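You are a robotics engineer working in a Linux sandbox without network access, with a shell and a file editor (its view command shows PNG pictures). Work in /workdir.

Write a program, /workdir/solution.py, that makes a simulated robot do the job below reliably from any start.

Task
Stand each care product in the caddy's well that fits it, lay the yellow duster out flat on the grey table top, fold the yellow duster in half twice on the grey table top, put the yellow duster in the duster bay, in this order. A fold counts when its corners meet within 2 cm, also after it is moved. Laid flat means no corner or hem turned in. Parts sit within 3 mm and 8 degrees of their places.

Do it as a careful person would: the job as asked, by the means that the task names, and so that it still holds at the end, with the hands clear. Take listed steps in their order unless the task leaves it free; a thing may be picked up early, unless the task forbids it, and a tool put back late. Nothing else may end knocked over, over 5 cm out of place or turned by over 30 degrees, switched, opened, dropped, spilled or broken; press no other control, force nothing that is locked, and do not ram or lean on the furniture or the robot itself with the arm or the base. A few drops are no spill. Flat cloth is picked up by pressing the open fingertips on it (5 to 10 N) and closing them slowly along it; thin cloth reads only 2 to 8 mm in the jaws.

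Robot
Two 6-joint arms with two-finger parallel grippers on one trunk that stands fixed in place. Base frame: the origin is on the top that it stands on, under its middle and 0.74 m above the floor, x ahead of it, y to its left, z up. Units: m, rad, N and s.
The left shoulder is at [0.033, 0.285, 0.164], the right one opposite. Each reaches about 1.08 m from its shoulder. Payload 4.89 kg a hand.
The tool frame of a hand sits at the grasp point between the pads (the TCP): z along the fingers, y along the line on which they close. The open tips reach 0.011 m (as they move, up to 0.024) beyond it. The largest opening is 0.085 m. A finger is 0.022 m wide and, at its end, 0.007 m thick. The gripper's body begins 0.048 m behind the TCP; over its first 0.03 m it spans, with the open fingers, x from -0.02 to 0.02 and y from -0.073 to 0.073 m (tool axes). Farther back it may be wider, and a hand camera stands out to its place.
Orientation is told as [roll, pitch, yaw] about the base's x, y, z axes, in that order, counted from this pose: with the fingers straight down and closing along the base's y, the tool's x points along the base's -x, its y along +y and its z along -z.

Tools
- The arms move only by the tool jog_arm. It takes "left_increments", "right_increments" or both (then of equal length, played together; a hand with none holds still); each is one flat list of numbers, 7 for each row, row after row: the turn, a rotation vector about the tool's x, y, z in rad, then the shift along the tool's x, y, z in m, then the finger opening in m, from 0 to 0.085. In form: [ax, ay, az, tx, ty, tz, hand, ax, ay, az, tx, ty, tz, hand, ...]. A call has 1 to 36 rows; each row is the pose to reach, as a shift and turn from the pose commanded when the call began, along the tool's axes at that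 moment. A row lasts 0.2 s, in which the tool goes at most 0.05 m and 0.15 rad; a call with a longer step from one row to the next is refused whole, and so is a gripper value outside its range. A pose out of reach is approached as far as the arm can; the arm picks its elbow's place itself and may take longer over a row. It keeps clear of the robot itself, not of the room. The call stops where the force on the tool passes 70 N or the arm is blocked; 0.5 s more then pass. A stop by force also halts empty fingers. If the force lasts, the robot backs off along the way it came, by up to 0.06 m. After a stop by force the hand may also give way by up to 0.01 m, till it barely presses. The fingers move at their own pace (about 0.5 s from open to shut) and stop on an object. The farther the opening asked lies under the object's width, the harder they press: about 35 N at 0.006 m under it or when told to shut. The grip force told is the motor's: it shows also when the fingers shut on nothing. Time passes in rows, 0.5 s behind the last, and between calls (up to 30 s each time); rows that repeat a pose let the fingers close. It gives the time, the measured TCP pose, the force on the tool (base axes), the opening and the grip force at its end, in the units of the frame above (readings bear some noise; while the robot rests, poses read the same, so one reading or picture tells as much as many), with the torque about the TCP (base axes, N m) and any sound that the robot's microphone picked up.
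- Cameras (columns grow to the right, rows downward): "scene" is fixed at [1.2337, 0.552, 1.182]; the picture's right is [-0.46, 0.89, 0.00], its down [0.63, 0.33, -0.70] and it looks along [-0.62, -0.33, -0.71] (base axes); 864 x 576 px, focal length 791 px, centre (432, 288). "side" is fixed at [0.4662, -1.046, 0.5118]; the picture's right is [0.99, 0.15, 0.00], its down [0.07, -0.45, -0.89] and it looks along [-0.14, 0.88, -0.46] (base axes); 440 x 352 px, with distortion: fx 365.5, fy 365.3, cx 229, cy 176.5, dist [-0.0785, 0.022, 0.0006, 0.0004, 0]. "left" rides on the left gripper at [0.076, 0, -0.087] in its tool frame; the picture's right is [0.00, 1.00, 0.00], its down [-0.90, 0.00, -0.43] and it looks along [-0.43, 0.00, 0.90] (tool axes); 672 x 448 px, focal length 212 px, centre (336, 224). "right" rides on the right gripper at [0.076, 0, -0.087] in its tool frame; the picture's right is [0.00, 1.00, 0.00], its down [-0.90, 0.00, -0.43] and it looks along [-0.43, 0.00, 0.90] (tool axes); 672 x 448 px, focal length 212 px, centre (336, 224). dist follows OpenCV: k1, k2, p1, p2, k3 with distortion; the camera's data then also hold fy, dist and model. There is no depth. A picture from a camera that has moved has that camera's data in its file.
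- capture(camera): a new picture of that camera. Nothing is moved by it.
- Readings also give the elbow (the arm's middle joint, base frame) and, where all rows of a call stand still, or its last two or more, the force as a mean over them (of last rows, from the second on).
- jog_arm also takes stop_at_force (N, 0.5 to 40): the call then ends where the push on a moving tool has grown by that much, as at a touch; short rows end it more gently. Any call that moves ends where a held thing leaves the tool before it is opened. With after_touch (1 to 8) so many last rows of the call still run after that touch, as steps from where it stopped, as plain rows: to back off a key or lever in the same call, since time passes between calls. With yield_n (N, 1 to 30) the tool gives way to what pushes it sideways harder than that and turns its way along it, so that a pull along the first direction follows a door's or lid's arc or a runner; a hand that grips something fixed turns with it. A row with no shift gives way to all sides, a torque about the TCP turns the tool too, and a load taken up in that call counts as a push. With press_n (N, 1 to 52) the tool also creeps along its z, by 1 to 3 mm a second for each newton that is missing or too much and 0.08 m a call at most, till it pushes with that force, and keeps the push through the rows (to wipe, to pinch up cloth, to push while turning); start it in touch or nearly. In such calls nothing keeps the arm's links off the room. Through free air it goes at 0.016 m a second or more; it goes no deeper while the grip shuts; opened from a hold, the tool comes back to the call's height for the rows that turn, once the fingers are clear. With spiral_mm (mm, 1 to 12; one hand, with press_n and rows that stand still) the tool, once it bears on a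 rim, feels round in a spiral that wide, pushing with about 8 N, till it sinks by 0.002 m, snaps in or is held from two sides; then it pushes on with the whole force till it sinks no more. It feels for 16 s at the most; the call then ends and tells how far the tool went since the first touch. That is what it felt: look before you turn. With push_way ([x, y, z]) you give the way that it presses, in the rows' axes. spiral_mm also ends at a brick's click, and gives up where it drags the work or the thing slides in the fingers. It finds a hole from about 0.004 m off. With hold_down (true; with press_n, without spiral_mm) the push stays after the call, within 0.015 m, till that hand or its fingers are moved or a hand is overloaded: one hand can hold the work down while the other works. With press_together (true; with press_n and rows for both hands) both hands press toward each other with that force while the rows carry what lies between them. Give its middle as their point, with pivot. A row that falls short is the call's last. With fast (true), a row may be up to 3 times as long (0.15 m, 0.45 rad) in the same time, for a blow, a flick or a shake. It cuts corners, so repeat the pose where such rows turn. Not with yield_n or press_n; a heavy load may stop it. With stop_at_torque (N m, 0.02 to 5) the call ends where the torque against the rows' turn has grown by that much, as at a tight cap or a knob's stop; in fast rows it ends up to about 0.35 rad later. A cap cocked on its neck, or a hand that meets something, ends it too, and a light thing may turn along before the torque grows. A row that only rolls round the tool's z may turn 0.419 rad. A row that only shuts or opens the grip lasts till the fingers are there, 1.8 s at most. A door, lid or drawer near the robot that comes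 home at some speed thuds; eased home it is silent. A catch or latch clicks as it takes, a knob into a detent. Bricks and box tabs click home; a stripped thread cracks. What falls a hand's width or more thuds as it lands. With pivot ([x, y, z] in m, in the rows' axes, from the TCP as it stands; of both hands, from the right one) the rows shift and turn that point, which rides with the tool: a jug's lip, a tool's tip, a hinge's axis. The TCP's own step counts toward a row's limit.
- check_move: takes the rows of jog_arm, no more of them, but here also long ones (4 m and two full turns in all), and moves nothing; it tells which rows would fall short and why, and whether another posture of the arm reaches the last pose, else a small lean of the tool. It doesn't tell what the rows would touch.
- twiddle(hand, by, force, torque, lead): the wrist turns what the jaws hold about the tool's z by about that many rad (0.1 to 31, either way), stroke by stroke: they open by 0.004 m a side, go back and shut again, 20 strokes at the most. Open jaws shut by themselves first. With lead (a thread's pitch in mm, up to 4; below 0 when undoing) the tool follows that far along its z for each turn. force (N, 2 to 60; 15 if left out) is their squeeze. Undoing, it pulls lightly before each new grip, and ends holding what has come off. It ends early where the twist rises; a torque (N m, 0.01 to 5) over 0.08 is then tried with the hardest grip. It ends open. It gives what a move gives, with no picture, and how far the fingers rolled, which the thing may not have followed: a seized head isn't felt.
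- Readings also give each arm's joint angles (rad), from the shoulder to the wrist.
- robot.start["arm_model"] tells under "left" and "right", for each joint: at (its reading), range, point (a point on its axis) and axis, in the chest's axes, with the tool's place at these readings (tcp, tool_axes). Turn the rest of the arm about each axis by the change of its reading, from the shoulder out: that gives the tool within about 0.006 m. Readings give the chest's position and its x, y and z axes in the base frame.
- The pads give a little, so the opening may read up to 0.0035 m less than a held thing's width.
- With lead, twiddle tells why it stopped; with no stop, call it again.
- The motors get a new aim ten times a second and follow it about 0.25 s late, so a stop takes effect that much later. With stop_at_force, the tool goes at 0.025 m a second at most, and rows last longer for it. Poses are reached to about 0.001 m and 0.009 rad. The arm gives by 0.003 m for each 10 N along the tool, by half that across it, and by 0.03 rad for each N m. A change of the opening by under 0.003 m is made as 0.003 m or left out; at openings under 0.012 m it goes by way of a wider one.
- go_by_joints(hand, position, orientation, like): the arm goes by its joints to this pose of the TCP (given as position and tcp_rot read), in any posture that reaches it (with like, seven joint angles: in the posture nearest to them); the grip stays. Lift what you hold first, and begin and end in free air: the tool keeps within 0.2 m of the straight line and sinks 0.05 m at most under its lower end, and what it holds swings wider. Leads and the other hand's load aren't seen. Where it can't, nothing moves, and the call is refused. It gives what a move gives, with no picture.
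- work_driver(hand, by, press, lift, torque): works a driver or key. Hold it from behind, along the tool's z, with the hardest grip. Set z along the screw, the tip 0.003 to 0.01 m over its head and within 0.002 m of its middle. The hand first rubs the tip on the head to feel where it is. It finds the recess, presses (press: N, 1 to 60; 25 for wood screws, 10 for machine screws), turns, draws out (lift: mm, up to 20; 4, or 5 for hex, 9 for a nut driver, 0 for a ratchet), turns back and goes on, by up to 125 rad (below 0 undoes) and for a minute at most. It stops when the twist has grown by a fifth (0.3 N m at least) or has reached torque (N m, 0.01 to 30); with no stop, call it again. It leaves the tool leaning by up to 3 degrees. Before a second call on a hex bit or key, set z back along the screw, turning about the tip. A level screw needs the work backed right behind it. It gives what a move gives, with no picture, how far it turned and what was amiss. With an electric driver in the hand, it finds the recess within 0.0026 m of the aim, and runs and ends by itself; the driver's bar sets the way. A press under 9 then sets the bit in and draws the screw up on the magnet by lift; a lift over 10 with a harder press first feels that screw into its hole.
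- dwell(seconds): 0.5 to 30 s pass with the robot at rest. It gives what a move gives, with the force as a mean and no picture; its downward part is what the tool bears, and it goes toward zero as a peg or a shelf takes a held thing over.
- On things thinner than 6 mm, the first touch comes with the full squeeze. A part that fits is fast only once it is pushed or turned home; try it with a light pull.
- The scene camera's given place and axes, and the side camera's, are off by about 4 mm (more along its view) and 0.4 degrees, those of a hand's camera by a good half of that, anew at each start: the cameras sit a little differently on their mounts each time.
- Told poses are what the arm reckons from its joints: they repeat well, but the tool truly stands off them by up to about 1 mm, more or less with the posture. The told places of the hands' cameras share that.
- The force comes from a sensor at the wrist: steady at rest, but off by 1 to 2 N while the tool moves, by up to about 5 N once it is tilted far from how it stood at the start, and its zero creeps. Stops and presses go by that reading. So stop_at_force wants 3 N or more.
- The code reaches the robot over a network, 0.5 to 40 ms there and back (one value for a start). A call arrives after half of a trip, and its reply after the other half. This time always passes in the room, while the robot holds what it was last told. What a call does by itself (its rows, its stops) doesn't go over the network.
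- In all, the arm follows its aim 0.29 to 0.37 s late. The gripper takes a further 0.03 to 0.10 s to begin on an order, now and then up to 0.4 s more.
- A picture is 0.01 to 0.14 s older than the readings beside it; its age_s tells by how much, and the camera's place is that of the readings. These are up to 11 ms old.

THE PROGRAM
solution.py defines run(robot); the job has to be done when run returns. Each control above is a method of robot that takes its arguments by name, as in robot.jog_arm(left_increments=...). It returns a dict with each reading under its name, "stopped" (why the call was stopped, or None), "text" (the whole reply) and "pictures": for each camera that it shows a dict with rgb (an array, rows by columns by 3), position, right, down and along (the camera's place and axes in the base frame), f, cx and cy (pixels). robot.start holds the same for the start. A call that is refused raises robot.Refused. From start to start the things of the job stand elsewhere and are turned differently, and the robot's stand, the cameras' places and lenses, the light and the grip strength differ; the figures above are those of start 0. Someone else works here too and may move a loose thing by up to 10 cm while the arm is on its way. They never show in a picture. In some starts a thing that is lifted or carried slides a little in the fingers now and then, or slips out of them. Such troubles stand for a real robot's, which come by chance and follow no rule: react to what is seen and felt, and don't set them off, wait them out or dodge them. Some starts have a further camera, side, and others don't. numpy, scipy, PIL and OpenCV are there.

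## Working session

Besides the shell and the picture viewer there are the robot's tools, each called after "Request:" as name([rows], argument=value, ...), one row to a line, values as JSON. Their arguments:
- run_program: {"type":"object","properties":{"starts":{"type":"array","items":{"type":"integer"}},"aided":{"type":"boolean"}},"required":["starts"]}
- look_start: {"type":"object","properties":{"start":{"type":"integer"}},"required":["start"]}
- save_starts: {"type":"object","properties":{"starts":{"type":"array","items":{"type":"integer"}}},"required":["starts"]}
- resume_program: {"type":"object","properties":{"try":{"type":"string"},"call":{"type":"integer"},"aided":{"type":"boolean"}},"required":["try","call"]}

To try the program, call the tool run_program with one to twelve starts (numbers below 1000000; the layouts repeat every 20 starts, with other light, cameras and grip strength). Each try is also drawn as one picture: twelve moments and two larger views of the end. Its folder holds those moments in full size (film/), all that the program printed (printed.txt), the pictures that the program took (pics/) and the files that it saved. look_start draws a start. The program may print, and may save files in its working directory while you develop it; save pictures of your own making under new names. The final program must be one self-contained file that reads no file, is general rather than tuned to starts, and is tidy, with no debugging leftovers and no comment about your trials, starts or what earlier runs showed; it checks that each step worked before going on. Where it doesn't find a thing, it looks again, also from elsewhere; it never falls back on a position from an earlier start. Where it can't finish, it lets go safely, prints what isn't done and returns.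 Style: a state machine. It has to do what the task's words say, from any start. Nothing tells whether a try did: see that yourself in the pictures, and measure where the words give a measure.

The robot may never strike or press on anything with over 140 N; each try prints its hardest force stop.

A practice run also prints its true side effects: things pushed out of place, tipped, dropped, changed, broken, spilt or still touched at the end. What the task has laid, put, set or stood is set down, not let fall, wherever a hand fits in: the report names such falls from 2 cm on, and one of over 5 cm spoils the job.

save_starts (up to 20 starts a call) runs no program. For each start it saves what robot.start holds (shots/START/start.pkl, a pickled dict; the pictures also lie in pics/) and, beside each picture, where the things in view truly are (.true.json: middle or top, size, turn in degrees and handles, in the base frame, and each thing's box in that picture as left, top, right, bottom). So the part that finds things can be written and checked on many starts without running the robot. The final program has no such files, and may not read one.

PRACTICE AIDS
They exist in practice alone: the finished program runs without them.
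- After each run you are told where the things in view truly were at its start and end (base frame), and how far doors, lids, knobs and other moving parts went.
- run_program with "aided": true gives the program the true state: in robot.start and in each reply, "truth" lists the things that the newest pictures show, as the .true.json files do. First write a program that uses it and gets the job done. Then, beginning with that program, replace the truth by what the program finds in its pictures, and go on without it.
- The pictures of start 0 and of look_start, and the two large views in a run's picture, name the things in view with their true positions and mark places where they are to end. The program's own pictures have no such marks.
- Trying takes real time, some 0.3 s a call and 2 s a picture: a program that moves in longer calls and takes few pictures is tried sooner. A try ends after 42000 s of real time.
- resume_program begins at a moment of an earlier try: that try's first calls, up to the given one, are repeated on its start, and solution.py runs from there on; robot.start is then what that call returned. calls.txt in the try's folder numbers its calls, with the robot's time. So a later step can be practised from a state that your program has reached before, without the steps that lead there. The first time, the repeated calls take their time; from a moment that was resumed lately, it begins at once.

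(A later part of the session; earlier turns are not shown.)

```bash
cd /workdir; cat src/80_duster.py
```

```text
# ---------------------------------------------------------------- the steps for the duster

CLOTH_IN_JAWS = 0.0011
WIDE_SWEEP, STROKE_FORCE, TOP_LAYER_FORCE = 0.06, 6.0, 5.0
VIEW_DISTANCES = (0.48, 0.40, 0.32)


def corner_likeness(corner):
    return min(corner.lengths.min(), 0.06) + 0.2 * min(corner.lengths.max(), 0.12) - 0.15 * abs(corner.angle - math.pi / 2)


def hem_flaws(outline, a, b, heading):
    """How little the line from one corner to another looks like a whole hem with the cloth on its left.

    Corners that trailed behind when the cloth was laid towards `heading` are the likeliest true ones.
    """
    span, aside = norm(b.place - a.place), (outline.points - a.place) @ across(unit(b.place - a.place))
    if not 0.18 < span < 0.40 or aside.max() < -aside.min():
        return np.inf
    ahead = outline.points @ heading
    less, more = sorted((ahead.max() - corner.place @ heading) / max(np.ptp(ahead), 0.01) for corner in (a, b))
    return (max(span - SIDE - 0.01, 0) / 0.005 + max(SIDE - span, 0) / 0.1 - aside.min() / 0.07
            + 0.85 * sum(abs(corner.angle - math.pi / 2) for corner in (a, b)) - 2 * more - 0.65 * less)


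class DusterSteps:
    """The states that lay the duster flat, fold it and stow it."""

    def __init__(self, hands, scene):
        self.hands, self.scene, self.map = hands, scene, TableMap()
        self.outline = self.expected = self.plan = None
        self.heading, self.crease = np.zeros(2), np.zeros(2)
        self.folds, self.stowed = None, False
        self.moves, self.lengths = [], np.zeros(2)

    @property
    def space(self):
        return Workspace(self.scene.table, self.scene.caddy)

    @property
    def pinch(self):
        """The first pinch of the plan in hand."""
        return next(iter(self.plan.values()))[0]

    def find(self):
        """Look down on the duster until all of it is in view."""
        scene = self.scene
        places = [self.space.middle if self.expected is None else self.expected]
        places += [np.array(point) for point in ((0.36, -0.2), (0.36, 0.15), (0.40, 0.42), (0.36, -0.45))]
        distance, best = VIEW_DISTANCES[self.folds or 0], None
        for _ in range(6):
            place = places.pop(0)
            picture = scene.look_at(at_height(np.maximum(place, (0.3, -0.45)), 0.0), distance)
            outline, distance = self.map.outline(picture, scene.caddy), VIEW_DISTANCES[0]
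            if outline and outline.cut < 0.01 and norm(outline.middle - place) < 0.1:
                return outline
            if outline and best is None:
                places.insert(0, outline.middle)
            elif outline or not places:
                return outline or best
            best = outline or best
        return best

    def inspect(self):
        """See how the duster lies, and choose what to do with it next."""
        self.hands.choose_parking(self.scene.things())
        outline = self.outline = self.find()
        if outline is None:
            raise Trouble("the duster was not found")
        self.expected = outline.middle
        if self.folds is None:
            if not self.lies_flat(outline):
                return self.next_to_unfold(outline)
            self.scene.measure_front()
            self.begin_stage(0)
        elif len(self.moves) > 4 or not self.folded_well(outline):
            print("The duster does not lie true, so it is opened again.")
            self.begin_stage(None)
            return State.HANG
        self.stowed = self.folds == 2 and self.in_bay(outline)
        if self.stowed:
            return State.FINISH
        if not self.stands_out(outline):
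            return State.SLIDE
        return State.STOW if self.folds == 2 else State.FOLD

    def begin_stage(self, folds):
        """Go on with the duster crumpled (None), flat (0) or folded so many times."""
        self.folds, self.moves, self.lengths = folds, [], np.zeros(2)

    def lies_flat(self, outline):
        return (self.moves[-1:] == [State.SMOOTH] and outline.sides.min() > SIDE - 0.001 and outline.dent < 0.01
                and outline.area > 1.015 * SIDE ** 2 and self.scene.caddy.footprint(outline.points).min() > 0.005)

    def folded_well(self, outline):
        """Whether the outline is that of the whole, a half or a quarter whose corners meet."""
        off = np.sort(outline.sides) - SIDE / 2 * np.array([[2, 2, 2, 2], [1, 1, 2, 2], [1, 1, 1, 1]][self.folds])
        return -0.025 < off.min() and off.max() < 0.018 and outline.dent < 0.016

    def sides_to_take(self):
        """The sides by which the duster may be taken next, as their ends and the direction into the cloth."""
        ways = [AHEAD] if not self.folds else [self.crease] if self.folds == 2 else across(np.outer((1, -1), self.crease))
        return [self.outline.side_towards(way) for way in ways]

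    def stands_out(self, outline):
        """Whether a side to be taken lies far enough over the table's edge for a finger to get under it."""
        wanted = self.scene.table[1, 0] + OVERHANG
        return any(np.abs(ends[:, 0] - wanted).max() < 0.014 and abs(ends[:, 0].mean() - wanted) < 0.008
                   for ends, _ in self.sides_to_take())

    def in_bay(self, outline):
        caddy = self.scene.caddy
        local = (at_height(outline.points, 0.0) - caddy.origin) @ caddy.axes
        return bool((np.abs(local[:, :2] - BAY_MIDDLE) < np.add(BAY_HALF, 0.003)).all())

    def next_to_unfold(self, outline):
        """Hang the duster by a corner, open it by both ends, then spread and smooth it until that leads no further."""
        share = outline.area / SIDE ** 2
        since = list(itertools.takewhile(lambda state: state is not State.HANG, reversed(self.moves)))
        if self.moves and not since and np.ptp(outline.points @ self.heading) > 0.3:
            return State.OPEN_OUT
        if share > 0.86 and self.heading.any() and State.SPREAD in since[:2]:
            return State.SMOOTH
        patience = 0 if share < 0.3 else 2 if share < 0.6 else 4 if share < 0.85 else 8
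        flaws = min((flaws for flaws, _, _ in self.hems()), default=np.inf)
        fit = flaws < (2.0 if self.heading.any() and since else 0.5)
        return State.SPREAD if fit and since.count(State.SPREAD) < patience else State.HANG

    def hems(self):
        """The pairs of corners that may be the ends of a hem, as (flaws, first, second), the likeliest first."""
        pairs = [(hem_flaws(self.outline, a, b, self.heading), a, b)
                 for a, b in itertools.permutations(self.outline.corners, 2)]
        return sorted((pair for pair in pairs if np.isfinite(pair[0])), key=lambda pair: pair[0])

    def hang(self):
        """Lift the duster by one corner and lay it out lengthwise, which brings out the opposite corner."""
        corners = sorted(self.outline.corners, key=lambda corner: -corner_likeness(corner))
        pinches = [Pinch.of_hem(corner.place, corner.inward, WIDE_SWEEP) for corner in corners]
        pinches += [Pinch.of_hem(point, self.outline.inward(point), WIDE_SWEEP) for point in self.outline.points[::60]]
        if self.outline.area < 0.3 * SIDE ** 2:
            pinches = [replace(pinch, force=TOP_LAYER_FORCE) for pinch in pinches]
        tries = self.moves.count(State.HANG)
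        skipped = int(tries > 2 and tries % 2 == 1)
        return self.unfold(State.HANG, [(cost + 3 * rank, ways) for rank, pinch in enumerate(pinches[skipped:])
                                        for cost, ways in self.space.hangs(pinch)])

    def open_out(self):
        """Lift the drawn-out duster by both its ends and lay it out sideways, which brings out a third corner."""
        outline = self.outline
        first = outline.points[np.argmax(outline.points @ self.heading)]
        second = outline.points[np.argmax(norm(outline.points - first))]
        axis, options = unit(second - first), []
        for twists in itertools.product((0.0, -0.45, 0.45), (0.0, -0.45, 0.45)):
            pinches = [Pinch.of_hem(point, turned(unit(outline.inward(point) + way * axis), twist), WIDE_SWEEP)
                       for point, way, twist in zip((first, second), (1, -1), twists)]
            ways = self.space.spreads(pinches, (across(axis), -across(axis)), math.sqrt(2) * SIDE, slack=True)
            options += [(cost + 4 * np.abs(twists).sum(), led) for cost, led in ways]
        return self.unfold(State.OPEN_OUT, options)

    def corner_pinch(self, corner, along, body):
        """Pinch square to the hem beside a corner, or straight into the corner if there is no cloth for that."""
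        line = corner.place + INSET * along + np.arange(-0.01, 0.04, 0.001)[:, None] * body
        pinch = Pinch.of_hem(line[np.argmax(self.outline.distance(line) < 0)], body)
        if corner.angle < 1.2 or self.outline.distance(np.linspace(line[-1], pinch.place, 3)).max() > -0.008:
            return Pinch.of_hem(corner.place, self.outline.inward(corner.place))
        return pinch

    def spread(self):
        """Lift the duster by both ends of a hem and lay it out."""
        options, rumpled = [], self.outline.area < 0.9 * SIDE ** 2
        for flaws, a, b in self.hems()[:4]:
            along = unit(b.place - a.place)
            body = across(along)
            pinches = [self.corner_pinch(a, along, body), self.corner_pinch(b, -along, body)]
            slack = rumpled or norm(b.place - a.place) < SIDE - 0.01
            ways = self.space.spreads(pinches, [body], SIDE + 0.06 * rumpled, slack)
            options += [(cost + 3 * flaws, led) for cost, led in ways]
        return self.unfold(State.SPREAD, options)

    def unfold(self, move, options):
        self.moves.append(move)
        self.take(options, LIFTED)
        self.lay(LIFTED, self.draw_taut())
        self.heading = unit(self.pinch.way[-1, :2] - self.pinch.way[-2, :2])
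        self.expected = self.release_hem() - 0.11 * self.heading
        return State.INSPECT

    def smooth(self):
        """Press on both ends of a hem and draw it outward: first the hem that was held, then the opposite one."""
        outline, wanted = self.outline, self.heading * (-1 if self.moves[-1] is State.SMOOTH else 1)
        self.moves.append(State.SMOOTH)
        ends, body = outline.side_towards(wanted)
        inner = ends + 0.01 * np.outer((1, -1), unit(ends[1] - ends[0]))
        lines = inner[:, None] + np.arange(-0.02, 0.1, 0.001)[:, None] * body
        points = np.array([line[np.argmax(outline.distance(line) < -0.003)] + 0.001 * body for line in lines])
        lacking = SIDE + 0.007 - np.ptp(outline.frame @ body) + ((points - ends) @ body).max()
        apart = np.clip(outline.distance(ends) * 1.5, 0.008, 0.03)
        self.approach(list(self.space.smoothings(points, -body, np.clip(1.5 * lacking + 0.02, 0.03, 0.07), apart)))
        self.hands.go({hand: moved(poses[1], 0.003 * UP) for hand, (_, poses) in self.plan.items()})
        shares = np.clip(np.arange(-2, 7) / 6, 0, 1)[:, None]
        self.press({hand: self.hands.aim[hand] + shares * (poses[3] - poses[2])
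                    for hand, (_, poses) in self.plan.items()})
        self.expected = self.withdraw() + SIDE / 2 * body
        return State.INSPECT

    def slide(self):
        """Press on the duster and slide it until the side to be taken next stands out over the table's edge."""
        hands = self.hands
        self.approach([self.space.slides(*side, self.folds) for side in self.sides_to_take()])
        height = 0.004 + 0.002 * self.folds + tip_length(SLIDE_SPAN) - TIP
        hands.go({hand: moved(poses[1], height * UP) for hand, (_, poses) in self.plan.items()}, 0.02)
        paths = {hand: hands.aim[hand] + poses[[2, 2, 2, *range(2, len(poses))]] - poses[2]
                 for hand, (_, poses) in self.plan.items()}
        self.press(hands.rows_through(paths, 0.01))
        turn = self.pinch.way[-1, 3]
        self.measure_ends(turned(AHEAD, -turn))
        self.crease = turned(self.crease, turn)
        self.moves.append(State.SLIDE)
        self.expected = self.withdraw() - (0.12, 0.0, 0.04)[self.folds] * AHEAD
        return State.INSPECT

    def fold(self):
        """Take the side that stands out over the table's edge and lay it on the opposite side."""
        tips = self.measure_ends(AHEAD)
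        self.take(list(self.space.fold_overs(tips[:2], tips[:1:-1], self.lengths, self.folds)), ARCHED)
        self.lay(ARCHED, self.aim_fold(tips))
        self.crease = self.pinch.outward
        self.expected = self.release_end() + 0.1 * self.crease
        self.begin_stage(self.folds + 1)
        return State.INSPECT

    def measure_ends(self, way):
        """The corners from the side that faces this way on. The lengths to fold look shorter once an end droops."""
        tips = self.outline.tips_towards(way)
        self.lengths = np.maximum(self.lengths, norm(tips[:2] - tips[:1:-1]))
        return tips

    def aim_fold(self, tips):
        """Look where the far corners lie now; gives each hand's shift that lays the held corners on them."""
        corners = tips[:1:-1].copy()
        for side, hand in enumerate(self.plan):
            outline = self.map.outline(self.scene.see(hand), self.scene.caddy, learn=False)
            corners[side] = outline.tip(tips, 3 - side) if outline else corners[side]
        holds, planned = np.swapaxes([(pinch.place, pinch.way[-1, :2]) for pinch, _ in self.plan.values()], 0, 1)
        shifts, line = landings(holds, corners, self.lengths) - planned, unit(planned[1] - planned[0])
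        weights = 0.5 + 0.5 * self.folds * (line @ self.crease) * np.array([1, -1])
        shifts += np.outer(weights @ shifts @ line - shifts @ line, line)
        return dict(zip(self.plan, np.clip(shifts, (-0.012, -0.02), (0.035, 0.02))))

    def stow(self):
        """Draw the duster into the bay by the middle of its second fold."""
        ends, inward = self.outline.side_towards(self.crease)
        self.take(list(self.space.stows(ends.mean(0), inward)), LIFTED)
        self.lay(LIFTED, {})
        self.crease = self.scene.caddy.axes[:2, 1]
        self.expected = self.release_fold() - 0.03 * self.crease
        return State.INSPECT

    def approach(self, options):
        """Bring the hands over the duster for the best of these options, and see that it still lies there."""
        hands, things = self.hands, self.scene.things()
        plan = best_plan(hands, options, things)
        if not plan:
            raise Trouble("the duster cannot be reached")
        hands.arrange({hand: poses[0] for hand, (_, poses) in plan.items()}, things,
                      {hand: pinch.opening for hand, (pinch, _) in plan.items()})
        hand, (pinch, _) = next(iter(plan.items()))
        if self.changed(self.scene.see(hand), pinch.place) > 0.2:
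            raise Trouble("the duster has been moved")
        self.plan = plan

    def take(self, options, lifted):
        """Pinch up the duster for the best of these options, and lift it along the first part of the way."""
        self.approach(options)
        self.sweep()
        self.check_hold("the duster was not pinched")
        self.hands.go({hand: poses[3:lifted] for hand, (_, poses) in self.plan.items()}, 0.04)
        self.check_hold("the duster has slipped")

    def draw_taut(self):
        """Part the hands as far as planned or until the cloth is taut; gives each hand's shift from the plan."""
        hands, plan = self.hands, self.plan
        if len(plan) == 2:
            now, then = (plan["left"][1][index, :3] - plan["right"][1][index, :3] for index in (LIFTED - 1, LIFTED))
            half = np.array([1, -1])[:, None] * (then - now) / 2
            goals = {hand: moved(hands.aim[hand], shift) for hand, shift in zip(HANDS, half)}
            if norm(then - now) > 0.002 and hands.move(goals, 0.003, stop_at_force=4):
                return {hand: (hands.aim[hand] - goals[hand])[:3] - 0.003 * unit(shift)
                        for hand, shift in zip(HANDS, half)}
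        return {}

    def lay(self, lifted, shifts):
        """Take the duster along the rest of the way, with each hand shifted as told."""
        self.hands.go({hand: moved(poses[lifted:], shifts.get(hand, (0, 0)))
                       for hand, (_, poses) in self.plan.items()}, 0.028)
        self.check_hold("the duster has slipped")

    def check_hold(self, complaint):
        if not all(map(self.holds, self.plan)):
            raise Trouble(complaint)

    def changed(self, picture, place):
        """The share of the table around a place where the cloth no longer lies as its outline says."""
        points = place + spread_out(*2 * [np.arange(-0.09, 0.091, 0.01)])[:, :2]
        yellow, seen = self.map.yellow(picture, self.scene.caddy, points)
        outside = self.outline.distance(points)
        clear = seen & (np.abs(outside) > 0.008) & (points[:, 0] < self.scene.table[1, 0] - 0.005)
        return (yellow != (outside < 0))[clear].sum() / max(clear.sum(), 1)

    def holds(self, hand):
        return self.hands.width(hand) > CLOTH_IN_JAWS

    def press(self, rows, openings=None, force=None):
        """Play rows with the fingertips pressing down, if both hands can push that way, else along the fingers."""
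        ways = np.array([-UP @ tool_axes(poses[0]) for poses in rows.values()])
        options = {"push_way": ways[0].tolist()} if ways[0, 2] < 0.999 and np.ptp(ways, axis=0).max() < 0.05 else {}
        stopped = self.hands.play(rows, openings, press_n=force or self.pinch.force, **options)
        if stopped:
            raise Trouble(stopped)

    def sweep(self):
        """Close the fingers slowly: on the table with their tips pressing down, beyond its edge freely."""
        rows, openings = {}, {}
        for hand, (pinch, poses) in self.plan.items():
            rows[hand], openings[hand] = pinch.sweep(poses)
        self.hands.go({hand: rows[hand][0] for hand in rows}, 0.03)
        if not isinstance(self.pinch, EdgeGrip):
            self.press(rows, openings)
        elif self.hands.play(rows, openings):
            raise Trouble("the fingers have met the table's edge")

    def release_hem(self):
        """Tuck the held hem's flap forward, and stroke the gathered cloth out flat as the fingers open."""
        hands, outward = self.hands, {hand: pinch.outward for hand, (pinch, _) in self.plan.items()}
        hands.go({hand: moved(hands.aim[hand], (*-0.016 * outward[hand], -0.013)) for hand in outward}, 0.01)
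        shares, common = np.array([0, 0, 0.25, 0.5, 0.75, 1]), np.mean(list(outward.values()), 0)
        self.press({hand: [moved(hands.aim[hand], share * (0.016 * way + 0.006 * common)) for share in shares]
                    for hand, way in outward.items()}, force=STROKE_FORCE)
        rows, openings = {}, {}
        for hand, way in outward.items():
            openings[hand] = np.clip(np.arange(-1, 11) / 8, 0, 1) * (self.plan[hand][0].opening + 0.002)
            rows[hand] = [moved(hands.aim[hand], (*opening / 2 * way, tip_length(opening) - TIP))
                          for opening in openings[hand]]
        self.press(rows, openings, STROKE_FORCE)
        return self.withdraw()

    def release_fold(self):
        hands = self.hands
        openings = (0.01, 0.015, 0.02, 0.02)
        hands.play({hand: [hands.aim[hand]] * len(openings) for hand in self.plan}, dict.fromkeys(self.plan, openings))
        return self.withdraw()

    def release_end(self):
        """Open, and move on so that the rear fingers tip the cloth's end over."""
        hands, shifts = self.hands, np.outer((0, 0, 0, 0.01, 0.02, 0.03), -self.crease)
        hands.play({hand: [moved(hands.aim[hand], shift) for shift in shifts] for hand in self.plan},
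                   dict.fromkeys(self.plan, LET_GO))
        return self.withdraw()

    def withdraw(self):
        """Draw the open hands back along their fingers; gives the point between them."""
        hands, aims = self.hands, {hand: self.hands.aim[hand] for hand in self.plan}
        self.plan = None
        goals = {hand: backed(aim, 0.08) for hand, aim in aims.items()}
        if hands.move(goals, 0.03):
            hands.go(goals, 0.03)
        return np.mean(list(aims.values()), 0)[:2]

    def recover(self):
        """After trouble: set down cloth that is still held, let go and rise."""
        hands = self.hands
        if self.plan:
            held = [hand for hand in self.plan if self.holds(hand) and hands.aim[hand][2] > TIP + 0.02]
            if held:
                clear = min(self.scene.caddy.footprint(hands.aim[hand]) for hand in held) > 0.06
                hands.move({hand: moved(hands.aim[hand], z=TIP + 0.01 + (0.0 if clear else WALL_TOP)) for hand in held})
            hands.grip({hand: pinch.opening for hand, (pinch, _) in self.plan.items()})
            self.heading = np.zeros(2)
        self.plan = None
        self.moves.append(State.RECOVER_DUSTER)
        hands.rise(0.14)
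        return State.INSPECT
```

```bash
cd /workdir; cat src/44_outline.py src/55_pinch.py
```

```text
# ---------------------------------------------------------------- seeing the duster

SIDE = 0.32
MAP_CORNER, MAP_CELL, MAP_SHAPE = np.array([0.0, -0.66]), 0.0015, (440, 880)
MAP = MAP_CORNER + MAP_CELL * np.stack(np.indices(MAP_SHAPE), -1)


def disc(radius):
    size = 2 * round(radius / MAP_CELL) + 1
    return cv2.getStructuringElement(cv2.MORPH_ELLIPSE, (size, size))


@dataclass
class Corner:
    """A corner of an outline with its two edges, as directions and straight lengths."""
    place: np.ndarray
    edges: np.ndarray
    lengths: np.ndarray

    @property
    def angle(self):
        return math.acos(np.clip(self.edges[0] @ self.edges[1], -1, 1))

    @property
    def inward(self):
        return unit(self.edges.sum(0))


class Outline:
    """The duster's outline on the table, counterclockwise in even steps."""
    STEP = 0.002

    def __init__(self, mask, unseen):
        contour = max(cv2.findContours(np.uint8(mask), cv2.RETR_EXTERNAL, cv2.CHAIN_APPROX_NONE)[0], key=len)
        cells = contour[:, 0, ::-1]
        line = ndimage.gaussian_filter1d(MAP_CORNER + MAP_CELL * cells, 1.0, axis=0, mode="wrap")
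        line = np.vstack([line, line[:1]])
        way = np.concatenate([[0], np.cumsum(norm(np.diff(line, axis=0)))])
        steps = np.arange(0, way[-1], self.STEP)
        self.points = np.stack([np.interp(steps, way, line[:, k]) for k in range(2)], -1)
        if dot(across(self.points), np.roll(self.points, -1, 0)).sum() < 0:
            self.points = self.points[::-1]
        self.area = mask.sum() * MAP_CELL ** 2
        self.middle = MAP[mask].mean(0)
        self.cut = cv2.dilate(np.uint8(unseen), disc(0.004))[tuple(cells.T)].mean()
        self.corners = self.find_corners()

    def run(self, index, first, last):
        """The points from first to last (m) along the outline, counted from one of them."""
        steps = np.arange(round(abs(first) / self.STEP), round(abs(last) / self.STEP) + 1)
        return self.points[(index + int(np.sign(last)) * steps) % len(self.points)]

    def edge(self, index, way):
        """The straight edge that leaves a point: a point on it, its direction and its length."""
        near = self.run(index, 0.008, way * 0.04)
        heading = unit(near[-4:].mean(0) - near[:4].mean(0))
        points = self.run(index, 0.0, way * 1.6 * SIDE)
        chords = unit(points[5:] - points[0])
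        bulge = np.tril(np.abs(across(chords) @ (points[5:] - points[0]).T)).max(1)
        bent = np.flatnonzero(bulge > 0.004 + 0.035 * norm(points[5:] - points[0]))
        end = points[5:][bent[0] - 1 if len(bent) else -1]
        return near.mean(0), heading, norm(end - points[0])

    def find_corners(self):
        reach = round(0.016 / self.STEP)
        ahead, behind = (np.roll(self.points, k, 0) - self.points for k in (-reach, reach))
        bend = wrap(bearing(ahead) - bearing(-behind))
        peaks = (bend == ndimage.maximum_filter1d(bend, 2 * reach + 1, mode="wrap")) & (bend > 0.5)
        corners = []
        for index in np.flatnonzero(peaks):
            (a, u, m), (b, v, n) = self.edge(index, 1), self.edge(index, -1)
            place = self.points[index]
            if abs(across(u) @ v) > 0.5:
                crossing = a + u * (across(b - a) @ v) / (across(u) @ v)
                place = crossing if norm(crossing - place) < 0.006 else place
            corners.append(Corner(place, np.array([u, v]), np.array([m, n])))
        return corners

    def distance(self, points):
        """How far points lie outside the outline."""
        contour = np.float32(self.points)
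        return np.array([-cv2.pointPolygonTest(contour, (float(x), float(y)), True) for x, y in points])

    def inward(self, point):
        """The direction from a point of the outline into the cloth."""
        around = direction(np.arange(36) * math.pi / 18)
        return unit(around[self.distance(point + 0.04 * around) < 0].sum(0) + 0.01 * (self.middle - point))

    @cached_property
    def frame(self):
        """The corners, counterclockwise, between the four straight lines that follow the outline best."""
        corners = cv2.boxPoints(cv2.minAreaRect(np.float32(self.points))).astype(float)
        if across(corners[1] - corners[0]) @ (corners[2] - corners[1]) < 0:
            corners = corners[::-1]
        normals, offsets = [], []
        for a, b in zip(corners, np.roll(corners, -1, 0)):
            along, inside = np.array([unit(b - a), across(unit(b - a))]) @ (self.points - (a + b) / 2).T
            near = (np.abs(along) < 0.4 * norm(b - a)) & (inside < 0.04)
            slope, offset = np.polyfit(along[near], inside[near], 1) if near.sum() > 20 else (0.0, 0.0)
            normals.append(across(unit(b - a)) - np.clip(slope, -0.3, 0.3) * unit(b - a))
            offsets.append(normals[-1] @ (a + b) / 2 + offset)
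        return np.array([np.linalg.solve([normals[i - 1], normals[i]], [offsets[i - 1], offsets[i]]) for i in range(4)])

    @property
    def sides(self):
        return norm(np.roll(self.frame, -1, 0) - self.frame)

    def frame_towards(self, way):
        """The frame's corners, beginning with the side that faces this way."""
        inwards = across(unit(np.roll(self.frame, -1, 0) - self.frame))
        return np.roll(self.frame, -np.argmin(inwards @ way), 0)

    def side_towards(self, way):
        """Both ends of the frame's side that faces this way, and the direction from it into the cloth."""
        ends = self.frame_towards(way)[:2]
        return ends, across(unit(ends[1] - ends[0]))

    def tip(self, frame, index):
        """The cloth's corner near that of a frame, placed by the edges close to it."""
        tip = frame[index]
        edges = unit(frame[[index - 1, (index + 1) % 4]] - tip)
        for reach in (0.06, 0.03):
            local = ((self.points - tip) @ np.linalg.inv(edges)).T
            offsets = [aside[(np.abs(along / reach - 0.6) < 0.4) & (np.abs(aside) < 0.025)]
                       for aside, along in (local, local[::-1])]
            if min(map(len, offsets)) > 5:
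                tip = tip + [np.median(offset) for offset in offsets] @ edges
        return tip

    def tips_towards(self, way):
        """The cloth's corners, beginning with the side that faces this way."""
        return np.array([self.tip(self.frame_towards(way), index) for index in range(4)])

    @property
    def dent(self):
        """How far the cloth falls short of its frame, as it does at a turned-in corner."""
        return self.distance(np.linspace(self.frame, np.roll(self.frame, -1, 0), 20).reshape(-1, 2)).max()


class TableMap:
    """Finds the duster from above, and remembers the yellow paint marks that it must ignore."""

    def __init__(self):
        self.marks = np.zeros(MAP_SHAPE, bool)

    @staticmethod
    def yellow(picture, caddy, points):
        """Which of these points look like the duster, and which are in view."""
        over_caddy = caddy.footprint(points) < 0.015
        pixels = picture.project(at_height(points, np.where(over_caddy, BAY_FLOOR + 0.004, 0.002)))
        colour = sampled(picture.colour, pixels)
        seen = picture.sees(pixels) & (norm(points - caddy.to_base((-0.02, 0, 0))[:2]) > 0.07)
        glaring = sampled(np.asarray(picture.shot["rgb"], np.uint8), pixels)[..., 0] > 250
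        least = np.where(over_caddy, 0.38, np.where(glaring, 0.15, 0.29))
        return seen & (yellowness(colour) > least) & (colour[..., 0] > 0.3), seen

    def outline(self, picture, caddy, learn=True):
        yellow, seen = self.yellow(picture, caddy, MAP)
        yellow = cv2.morphologyEx(np.uint8(yellow), cv2.MORPH_OPEN, disc(0.0015)) > 0
        labels, count = ndimage.label(yellow & ~self.marks)
        sizes = np.bincount(labels.ravel())[1:]
        if not count or sizes.max() * MAP_CELL ** 2 < 0.008:
            return None
        cloth = ndimage.binary_fill_holes(labels == 1 + sizes.argmax())
        apart = seen & (cv2.dilate(np.uint8(cloth), disc(0.02)) == 0) & (caddy.footprint(MAP) > 0.015)
        if learn:
            self.marks[apart] = cv2.dilate(np.uint8(yellow & apart), disc(0.003))[apart] > 0
        cloth |= yellow & self.marks & (cv2.morphologyEx(np.uint8(cloth), cv2.MORPH_CLOSE, disc(0.12)) > 0)
        return Outline(cloth, ~seen)


# ---------------------------------------------------------------- planning how to carry cloth

PINCH_FORCE, HOVER, TIP = 7.0, 0.07, tip_length(0.0)
SWEEP, FLAP, INSET = 0.05, 0.012, 0.017
SKIM, LANDED, HEM_LANDED = 0.11, 0.004, 0.016
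WIDEST_HOLD, LIFTED, ARCHED = 0.315, 6, 9
SMOOTH_FORCE, CLOTH_MARGIN, LINK_MARGIN = 5.0, 0.026, 0.02
OVERHANG, EDGE_GAP, EDGE_BOW, LET_GO = 0.021, 0.005, 0.85, 0.018
END_INSET, ARCH, END_LANDED, LAST_BOW = 0.022, 0.125, (0.009, 0.012), 0.45
SLIDE_SPAN, TRAIL = 0.08, 0.1
SLIDE_SPOTS = ([(0.04, 0.105), (0.04, -0.105)], [(0.04, 0.0), (SIDE - 0.035, 0.0)], [(0.045, 0.0)])


@dataclass
class Pinch:
    """Two fingers sweep cloth up along the line `inward` and meet at `place`.

    At a hem the inner finger stands still, elsewhere both move. The hand leans to the left
    of that line by `lean`. The way lists the fingertips' stations as (x, y, z, turn, bow):
    the turn counts from the pinch, and the bow tilts the hand away from the cloth.
    """
    place: np.ndarray
    inward: np.ndarray
    opening: float = SWEEP
    at_hem: bool = True
    lean: float = 0.0
    force: float = PINCH_FORCE
    way: np.ndarray = None

    @classmethod
    def of_hem(cls, point, inward, opening=SWEEP):
        return cls(point + (opening + FLAP) * inward, inward, opening)

    @property
    def outward(self):
        """The direction away from the cloth at the end of the way."""
        return -turned(self.inward, self.way[-1, 3])

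    def posed(self, stations, yaw, tips=TIP):
        side = np.sign(math.sin(yaw - bearing(self.inward)))
        bows, leans = np.broadcast_arrays(stations[:, 4], self.lean)
        angles = Rotation.from_euler("XY", side * np.column_stack([-bows, leans])).as_euler("ZYX")
        poses = np.column_stack([stations[:, :3], angles])
        poses[:, 3] += yaw + stations[:, 3]
        poses[:, 2] += 0.011 * np.abs(np.sin(leans) * np.cos(bows)) + 0.007 * np.abs(np.sin(bows))
        poses[:, :3] -= tips * tool_axes(poses)[..., 2]
        return poses

    def approach(self):
        """The stations above the cloth, on it and closed."""
        first = self.place - self.at_hem * self.inward * self.opening / 2
        return [[*first, HOVER, 0, 0], [*first, 0, 0, 0], [*self.place, 0, 0, 0]]

    def poses(self, arm, flipped):
        """The hand's poses for the approach and along the way."""
        yaw = bearing(self.inward) + (math.pi if flipped else -math.pi) / 2
        poses = self.posed(np.vstack([self.approach(), self.way]), yaw)
        poses[:, 3] += arm.unwound(poses[0])[3] - poses[0, 3]
        return poses

    def checked(self, poses):
        """The poses at which the arm must have room, and its opening there."""
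        stroked = moved(poses[-1], 0.035 * self.at_hem * self.outward)
        return np.linspace(poses, [*poses[1:], stroked], 3, axis=1)[:, 1:], self.opening

    def sweep(self, poses):
        """The rows and openings that close the fingers with both tips down."""
        steps = max(8, round(self.opening / 0.008))
        openings = np.interp(np.arange(-1, steps + 2), (0, steps), (self.opening, 0.0))
        stations = np.array([[*self.place - self.at_hem * self.inward * opening / 2, 0.003, 0, 0] for opening in openings])
        return self.posed(stations, poses[1, 3], np.array([[tip_length(opening)] for opening in openings])), openings


class EdgeGrip(Pinch):
    """A bowed hand takes cloth by its faces where it stands out over the table's edge.

    TRACK tells for each row of the closing (row, opening, how far out from `place`, height) of the lower
    fingertip. For an end that droops, it comes up from below before the upper finger shuts on it.
    """
    TRACK = np.array([(0, 0.078, 0.002, -0.046), (3, 0.052, 0.007, -0.023), (6, 0.021, 0.007, -0.007),
                      (8, 0.021, 0.007, -0.007), (11, 0.0, 0.0, 0.001), (13, 0.0, 0.0, 0.001)])

    @classmethod
    def at(cls, place, inward, lean=0.0):
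        return cls(place, inward, cls.TRACK[0, 1], lean=lean)

    def middles(self, rows):
        """The openings at these rows, and the points between the fingertips."""
        openings, outward, heights = (np.interp(rows, self.TRACK[:, 0], column) for column in self.TRACK.T[1:])
        inward = openings / 2 * math.cos(EDGE_BOW) - outward
        return openings, at_height(self.place + np.outer(inward, self.inward), heights + openings / 2 * math.sin(EDGE_BOW))

    def approach(self):
        first, last = self.middles(self.TRACK[[0, -1], 0])[1]
        above = first + 0.075 * at_height(-math.sin(EDGE_BOW) * self.inward, math.cos(EDGE_BOW))
        return [[*point, 0, EDGE_BOW] for point in (above, first, last)]

    def checked(self, poses):
        return np.delete(poses, 1, 0), LET_GO

    def sweep(self, poses):
        openings, middles = self.middles(np.arange(self.TRACK[-1, 0] + 1))
        shifts = middles - middles[-1] + np.outer([TIP - tip_length(o) for o in openings], tool_axes(poses[2])[:, 2])
        return [moved(poses[2], shift) for shift in shifts], openings


class FoldGrip(EdgeGrip):
    """For a fold that stands out, the upper fingertip comes straight down, so that it drags no layer."""
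    TRACK = np.array([(0, 0.056, 0.035, -0.02), (7, 0.031, 0.018, -0.017), (10, 0.018, 0.01, -0.012),
                      (13, 0.007, 0.004, -0.004), (15, 0.0, 0.002, 0.0), (17, 0.0, 0.002, 0.0)])


def turned(v, angle):
    return v * math.cos(angle) + across(v) * math.sin(angle)


def middle_of(pinches):
    return np.mean([pinch.place for pinch in pinches], 0)


def with_way(pinches, stations, stretch=0.0):
    """The pinches, led as a pair whose middle passes these stations; the stretch is told for each or for all."""
    led = []
    for pinch in pinches:
        offset = pinch.place - middle_of(pinches)
        way = [[*(turned(offset + unit(offset) * more / 2, turn) + (x, y)), z, turn, bow]
               for (x, y, z, turn, bow), more in zip(stations, np.broadcast_to(stretch, len(stations)))]
        led.append(replace(pinch, way=np.array(way)))
    return led


def laying_way(pinches, turn, heading, end, length, run):
    """Stations that lift cloth of this length clear, let its lower hem skim the table, and lay it out."""
    middle, start, top = middle_of(pinches), end - run * heading, length + 0.04
    return [[*middle, min(0.09, length - 0.03), 0, 0],
            [*(middle + start) / 2, max(0.5 * top + 0.09, min(top, 0.2)), turn / 2, 0],
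            [*start, top, turn, 0],
            [*start + 0.01 * heading, length + 0.015, turn, 0],
            [*start + SKIM * heading, length - 0.025, turn, 0],
            [*end, HEM_LANDED, turn, 0]]


def inset(corners):
    return corners + END_INSET * np.outer((1, -1), unit(corners[1] - corners[0]))


def landings(holds, corners, lengths):
    """Where fingertips that took cloth of these lengths at `holds` come down, to lay its end on the far corners."""
    back = holds - inset(corners)
    return inset(corners) + np.outer(lengths + 0.004 - norm(back), unit(back.sum(0)))


def trailing_way(start, outward, heading, end, height, floor):
    """Stations that draw cloth along a curve, so low that most of it lies on what it passes over and trails behind."""
    first, last = start - TRAIL * outward, end - TRAIL * heading
    guides = np.array([first, first + 0.02 * outward, last - 0.75 * norm(last - first) * heading, last])
    share = np.linspace(0, 1, 201)[:, None] ** 2
    tail = sum(math.comb(3, k) * share ** k * (1 - share) ** (3 - k) * guide for k, guide in enumerate(guides))
    headings = unit(np.vstack([outward, tail[2:] - tail[:-2], heading]))
    lead = tail + TRAIL * headings
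    gone = np.concatenate([[0], np.cumsum(norm(np.diff(lead, axis=0)))])
    turns = np.unwrap(bearing(headings))
    heights = np.minimum.reduce([0.02 + 0.5 * gone, floor + LANDED + 0.8 * (gone[-1] - gone), np.full(len(gone), height)])
    bows = np.interp(gone, (0, 0.15), (EDGE_BOW, 0.0))
    chosen = np.searchsorted(gone, np.linspace(0, gone[-1], 16)).clip(max=len(gone) - 1)
    return np.column_stack([lead, heights, turns - turns[0], bows])[chosen]


def ways_to_pinch(hands, hand, pinch, things):
    """The (cost, gap, arm's balls, pinch, poses) that carry out a pinch with a hand; it leans only where it must."""
    arm, found = hands.arm[hand], []
    for extra, flipped in itertools.product((0.0,) if pinch.lean else (0.0, -0.35, 0.35), (False, True)):
        if extra and any(way[3].lean == pinch.lean for way in found):
            break
        leaning = replace(pinch, lean=pinch.lean + extra)
        poses = leaning.poses(arm, flipped)
        body = arm.body(*leaning.checked(poses))
        gap = min(own_gap(body).min() - CLOTH_MARGIN, room_gap(joined(body["fingers"], body["palm"]), things).min(),
                  room_gap(joined(body["wrist"], body["forearm"]), things).min() - LINK_MARGIN)
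        if gap > 0 and hands.reachable(hand, poses).all():
            cost = 0.2 * np.abs(poses[:, 3]).mean() + norm(poses[:, :2] - arm.foot[:2]).mean() + 3 * abs(extra)
            found.append((cost, gap, whole(body), leaning, poses))
    return found


def plan_pinches(hands, pinches, things):
    """The (cost, {hand: (pinch, poses)}) that carries out these pinches best, or None."""
    plans = []
    for chosen in itertools.permutations(HANDS, len(pinches)):
        sides = np.diff([pinch.way[-1, 1] for pinch in pinches]) * (1 if chosen[0] == "right" else -1)
        if (sides < -0.1).any():
            continue
        for ways in itertools.product(*(ways_to_pinch(hands, *pair, things) for pair in zip(chosen, pinches))):
            costs, gaps, balls, led, poses = zip(*ways)
            idle = OTHER[chosen[0]]
            other = balls[1] if len(ways) > 1 else whole(hands.body(idle, hands.parked[idle]))
            gap = min(*gaps, ball_gap(balls[0], other).min() - ARMS_MARGIN)
            if gap > 0:
                plans.append((sum(costs) + 100 * max(0.006 - gap, 0), dict(zip(chosen, zip(led, poses)))))
    return min(plans, key=lambda plan: plan[0], default=None)


def best_plan(hands, options, things):
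    """The best plan for one of these (cost, pinches), or None."""
    best_cost, best = np.inf, None
    for cost, pinches in sorted(options, key=lambda option: option[0]):
        if cost + 0.45 * len(pinches) + 0.5 > best_cost:
            break
        plan = plan_pinches(hands, pinches, things)
        if plan and cost + plan[0] < best_cost:
            best_cost, best = cost + plan[0], plan[1]
    return best


class Workspace:
    """The free part of the table beside the caddy, and the ways to lay the duster there."""

    def __init__(self, table, caddy):
        self.caddy, self.front = caddy, table[1, 0]
        self.left = min(caddy.to_base((x, -BLOCK_HALF[1], 0))[1] for x in (-0.06, 0.27))
        self.middle = np.array([self.front - 0.225, min(0.0, self.left - 0.22)])

    def hangs(self, pinch):
        """Ways to lift the duster by one point and lay it out lengthwise."""
        heading = np.array([0.0, -1.0])
        turn = np.clip(wrap(bearing(heading) - bearing(-pinch.inward)), -1.6, 1.6)
        for x, y, share in itertools.product((0.0, 0.04), (0.0, 0.05), (1.0, 0.5, 0.0)):
            end = np.array([max(self.middle[0] + 0.02, 0.38) + x, max(self.left - 0.61 - y, -0.46)])
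            way = laying_way([pinch], share * turn, heading, end, 0.40, 0.50)
            yield 5 * (x + y) + 1 - share, with_way([pinch], way)

    def spreads(self, pinches, bodies, width, slack):
        """Ways to lift the duster by two points and lay it out; it lies towards one of `bodies` from them.

        If it may be slack between them, the hands are free to part once it hangs.
        """
        length, shifts, runs = SIDE - SWEEP - FLAP, (0, -0.04, 0.03, -0.09, -0.14), (0.36, 0.33, 0.29)
        parting = max(WIDEST_HOLD - norm(pinches[1].place - pinches[0].place), 0.0) * slack
        middle = np.minimum(self.middle, (1.0, self.left - 0.06 - width / 2))
        for y, run, sign, body in itertools.product(shifts, runs, (-1, 1), bodies):
            heading = np.array([sign, 0.0])
            turn = wrap(bearing(heading) - bearing(-body))
            if abs(turn) < 2.1:
                way = laying_way(pinches, turn, heading, middle + (0, y) + (length - SIDE / 2) * heading, length, run)
                stretch = np.repeat([0.003, max(parting, 0.003)], 3)
                yield 8 * abs(y) + 15 * (0.36 - run) + 0.5 * abs(turn), with_way(pinches, way, stretch)

    def smoothings(self, points, outward, pull, apart):
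        """Ways to press shut fingers on two points of a hem and draw them outward, and each aside by its `apart`."""
        along = unit(points[1] - points[0])
        for share, inward in itertools.product((1.0, 0.6), (-outward, along)):
            ends = points + share * (pull * outward + np.outer(apart * (-1, 1), along))
            if ends[:, 0].max() < self.front - 0.01:
                yield 5 * (1 - share) + abs(inward @ along), [
                    Pinch(point, inward, 0.0, False, force=SMOOTH_FORCE, way=np.array([[*end, 0, 0, 0]]))
                    for point, end in zip(points, ends)]

    def slides(self, ends, inward, folds):
        """The way to press open fingertips on the duster and slide it until this side stands out over the edge."""
        spots = np.array(SLIDE_SPOTS[folds])
        pinches = [Pinch(ends.mean(0) + depth * inward + aside * across(inward), across(inward), SLIDE_SPAN, False)
                   for depth, aside in spots]
        y = min((0.0, -0.015, 0.02)[folds], self.left - (0.2, 0.15, 0.15)[folds])
        start, end = middle_of(pinches), np.array([self.front + OVERHANG - spots[:, 0].mean(), y])
        turn = wrap(-bearing(-inward))
        turned_at = end - (0.025 * abs(turn), 0)
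        way = [[*start + share ** 2 * (turned_at - start), 0, share * turn, 0] for share in np.arange(1, 7) / 6]
        return abs(turn), with_way(pinches, way + [[*end, 0, turn, 0]])

    def at_edge(self, points, inward):
        """Where lines from these points into the cloth come to the table's edge."""
        return points + np.multiply.outer((self.front + EDGE_GAP - points[..., 0]) / inward[0], inward)

    def fold_overs(self, ends, others, lengths, folds):
        """Ways to take the end that stands out over the edge by both corners, and lay it on the other end."""
        inward = unit((others - ends).sum(0))
        holds = self.at_edge(inset(ends), inward)
        goals = landings(holds, others, lengths)
        start, end = holds.mean(0), goals.mean(0)
        turn = wrap(bearing(goals[1] - goals[0]) - bearing(holds[1] - holds[0]))
        shares = np.array([0.04, 0.12, 0.25, 0.37, 0.5, 0.63, 0.75, 0.88, 1.0])
        way = np.column_stack([start + np.outer(shares, end - start), END_LANDED[folds] + ARCH * np.sin(math.pi * shares),
                               turn * shares, np.interp(shares, (0.04, 0.5, 0.88), (EDGE_BOW, 0.0, -LAST_BOW))])
        for bow, apart, both in itertools.product((0.0, 0.15, 0.3, LAST_BOW), (0.1, 0.22, 0.34), np.arange(-2, 3) * 0.12):
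            grips = [EdgeGrip.at(hold, inward, side * apart + both) for hold, side in zip(holds, (1, -1))]
            stations = np.maximum(way, [-np.inf] * 4 + [-bow])
            yield 6 * apart + 5 * abs(both) + 8 * (LAST_BOW - bow), with_way(grips, stations)

    def stows(self, point, inward):
        """Ways to take the duster by the middle of the fold that stands out, and draw it into the bay."""
        hold, heading = self.at_edge(point, inward), self.caddy.axes[:2, 1]
        end = self.caddy.to_base((*BAY_MIDDLE, 0))[:2] + (SIDE / 4 + 0.006 - norm(point - hold)) * heading
        way = trailing_way(hold, -inward, turned(heading, 0.09), end, WALL_TOP + 0.025, BAY_FLOOR + 0.003)
        for bow, lean in itertools.product((0.45, 0.3, 0.15, 0.0), (0.0, -0.5, 0.5)):
            stations = np.maximum(way, [-np.inf] * 4 + [bow])
            yield 10 * (0.45 - bow) + 5 * abs(lean), with_way([FoldGrip.at(hold, inward, lean)], stations)
```

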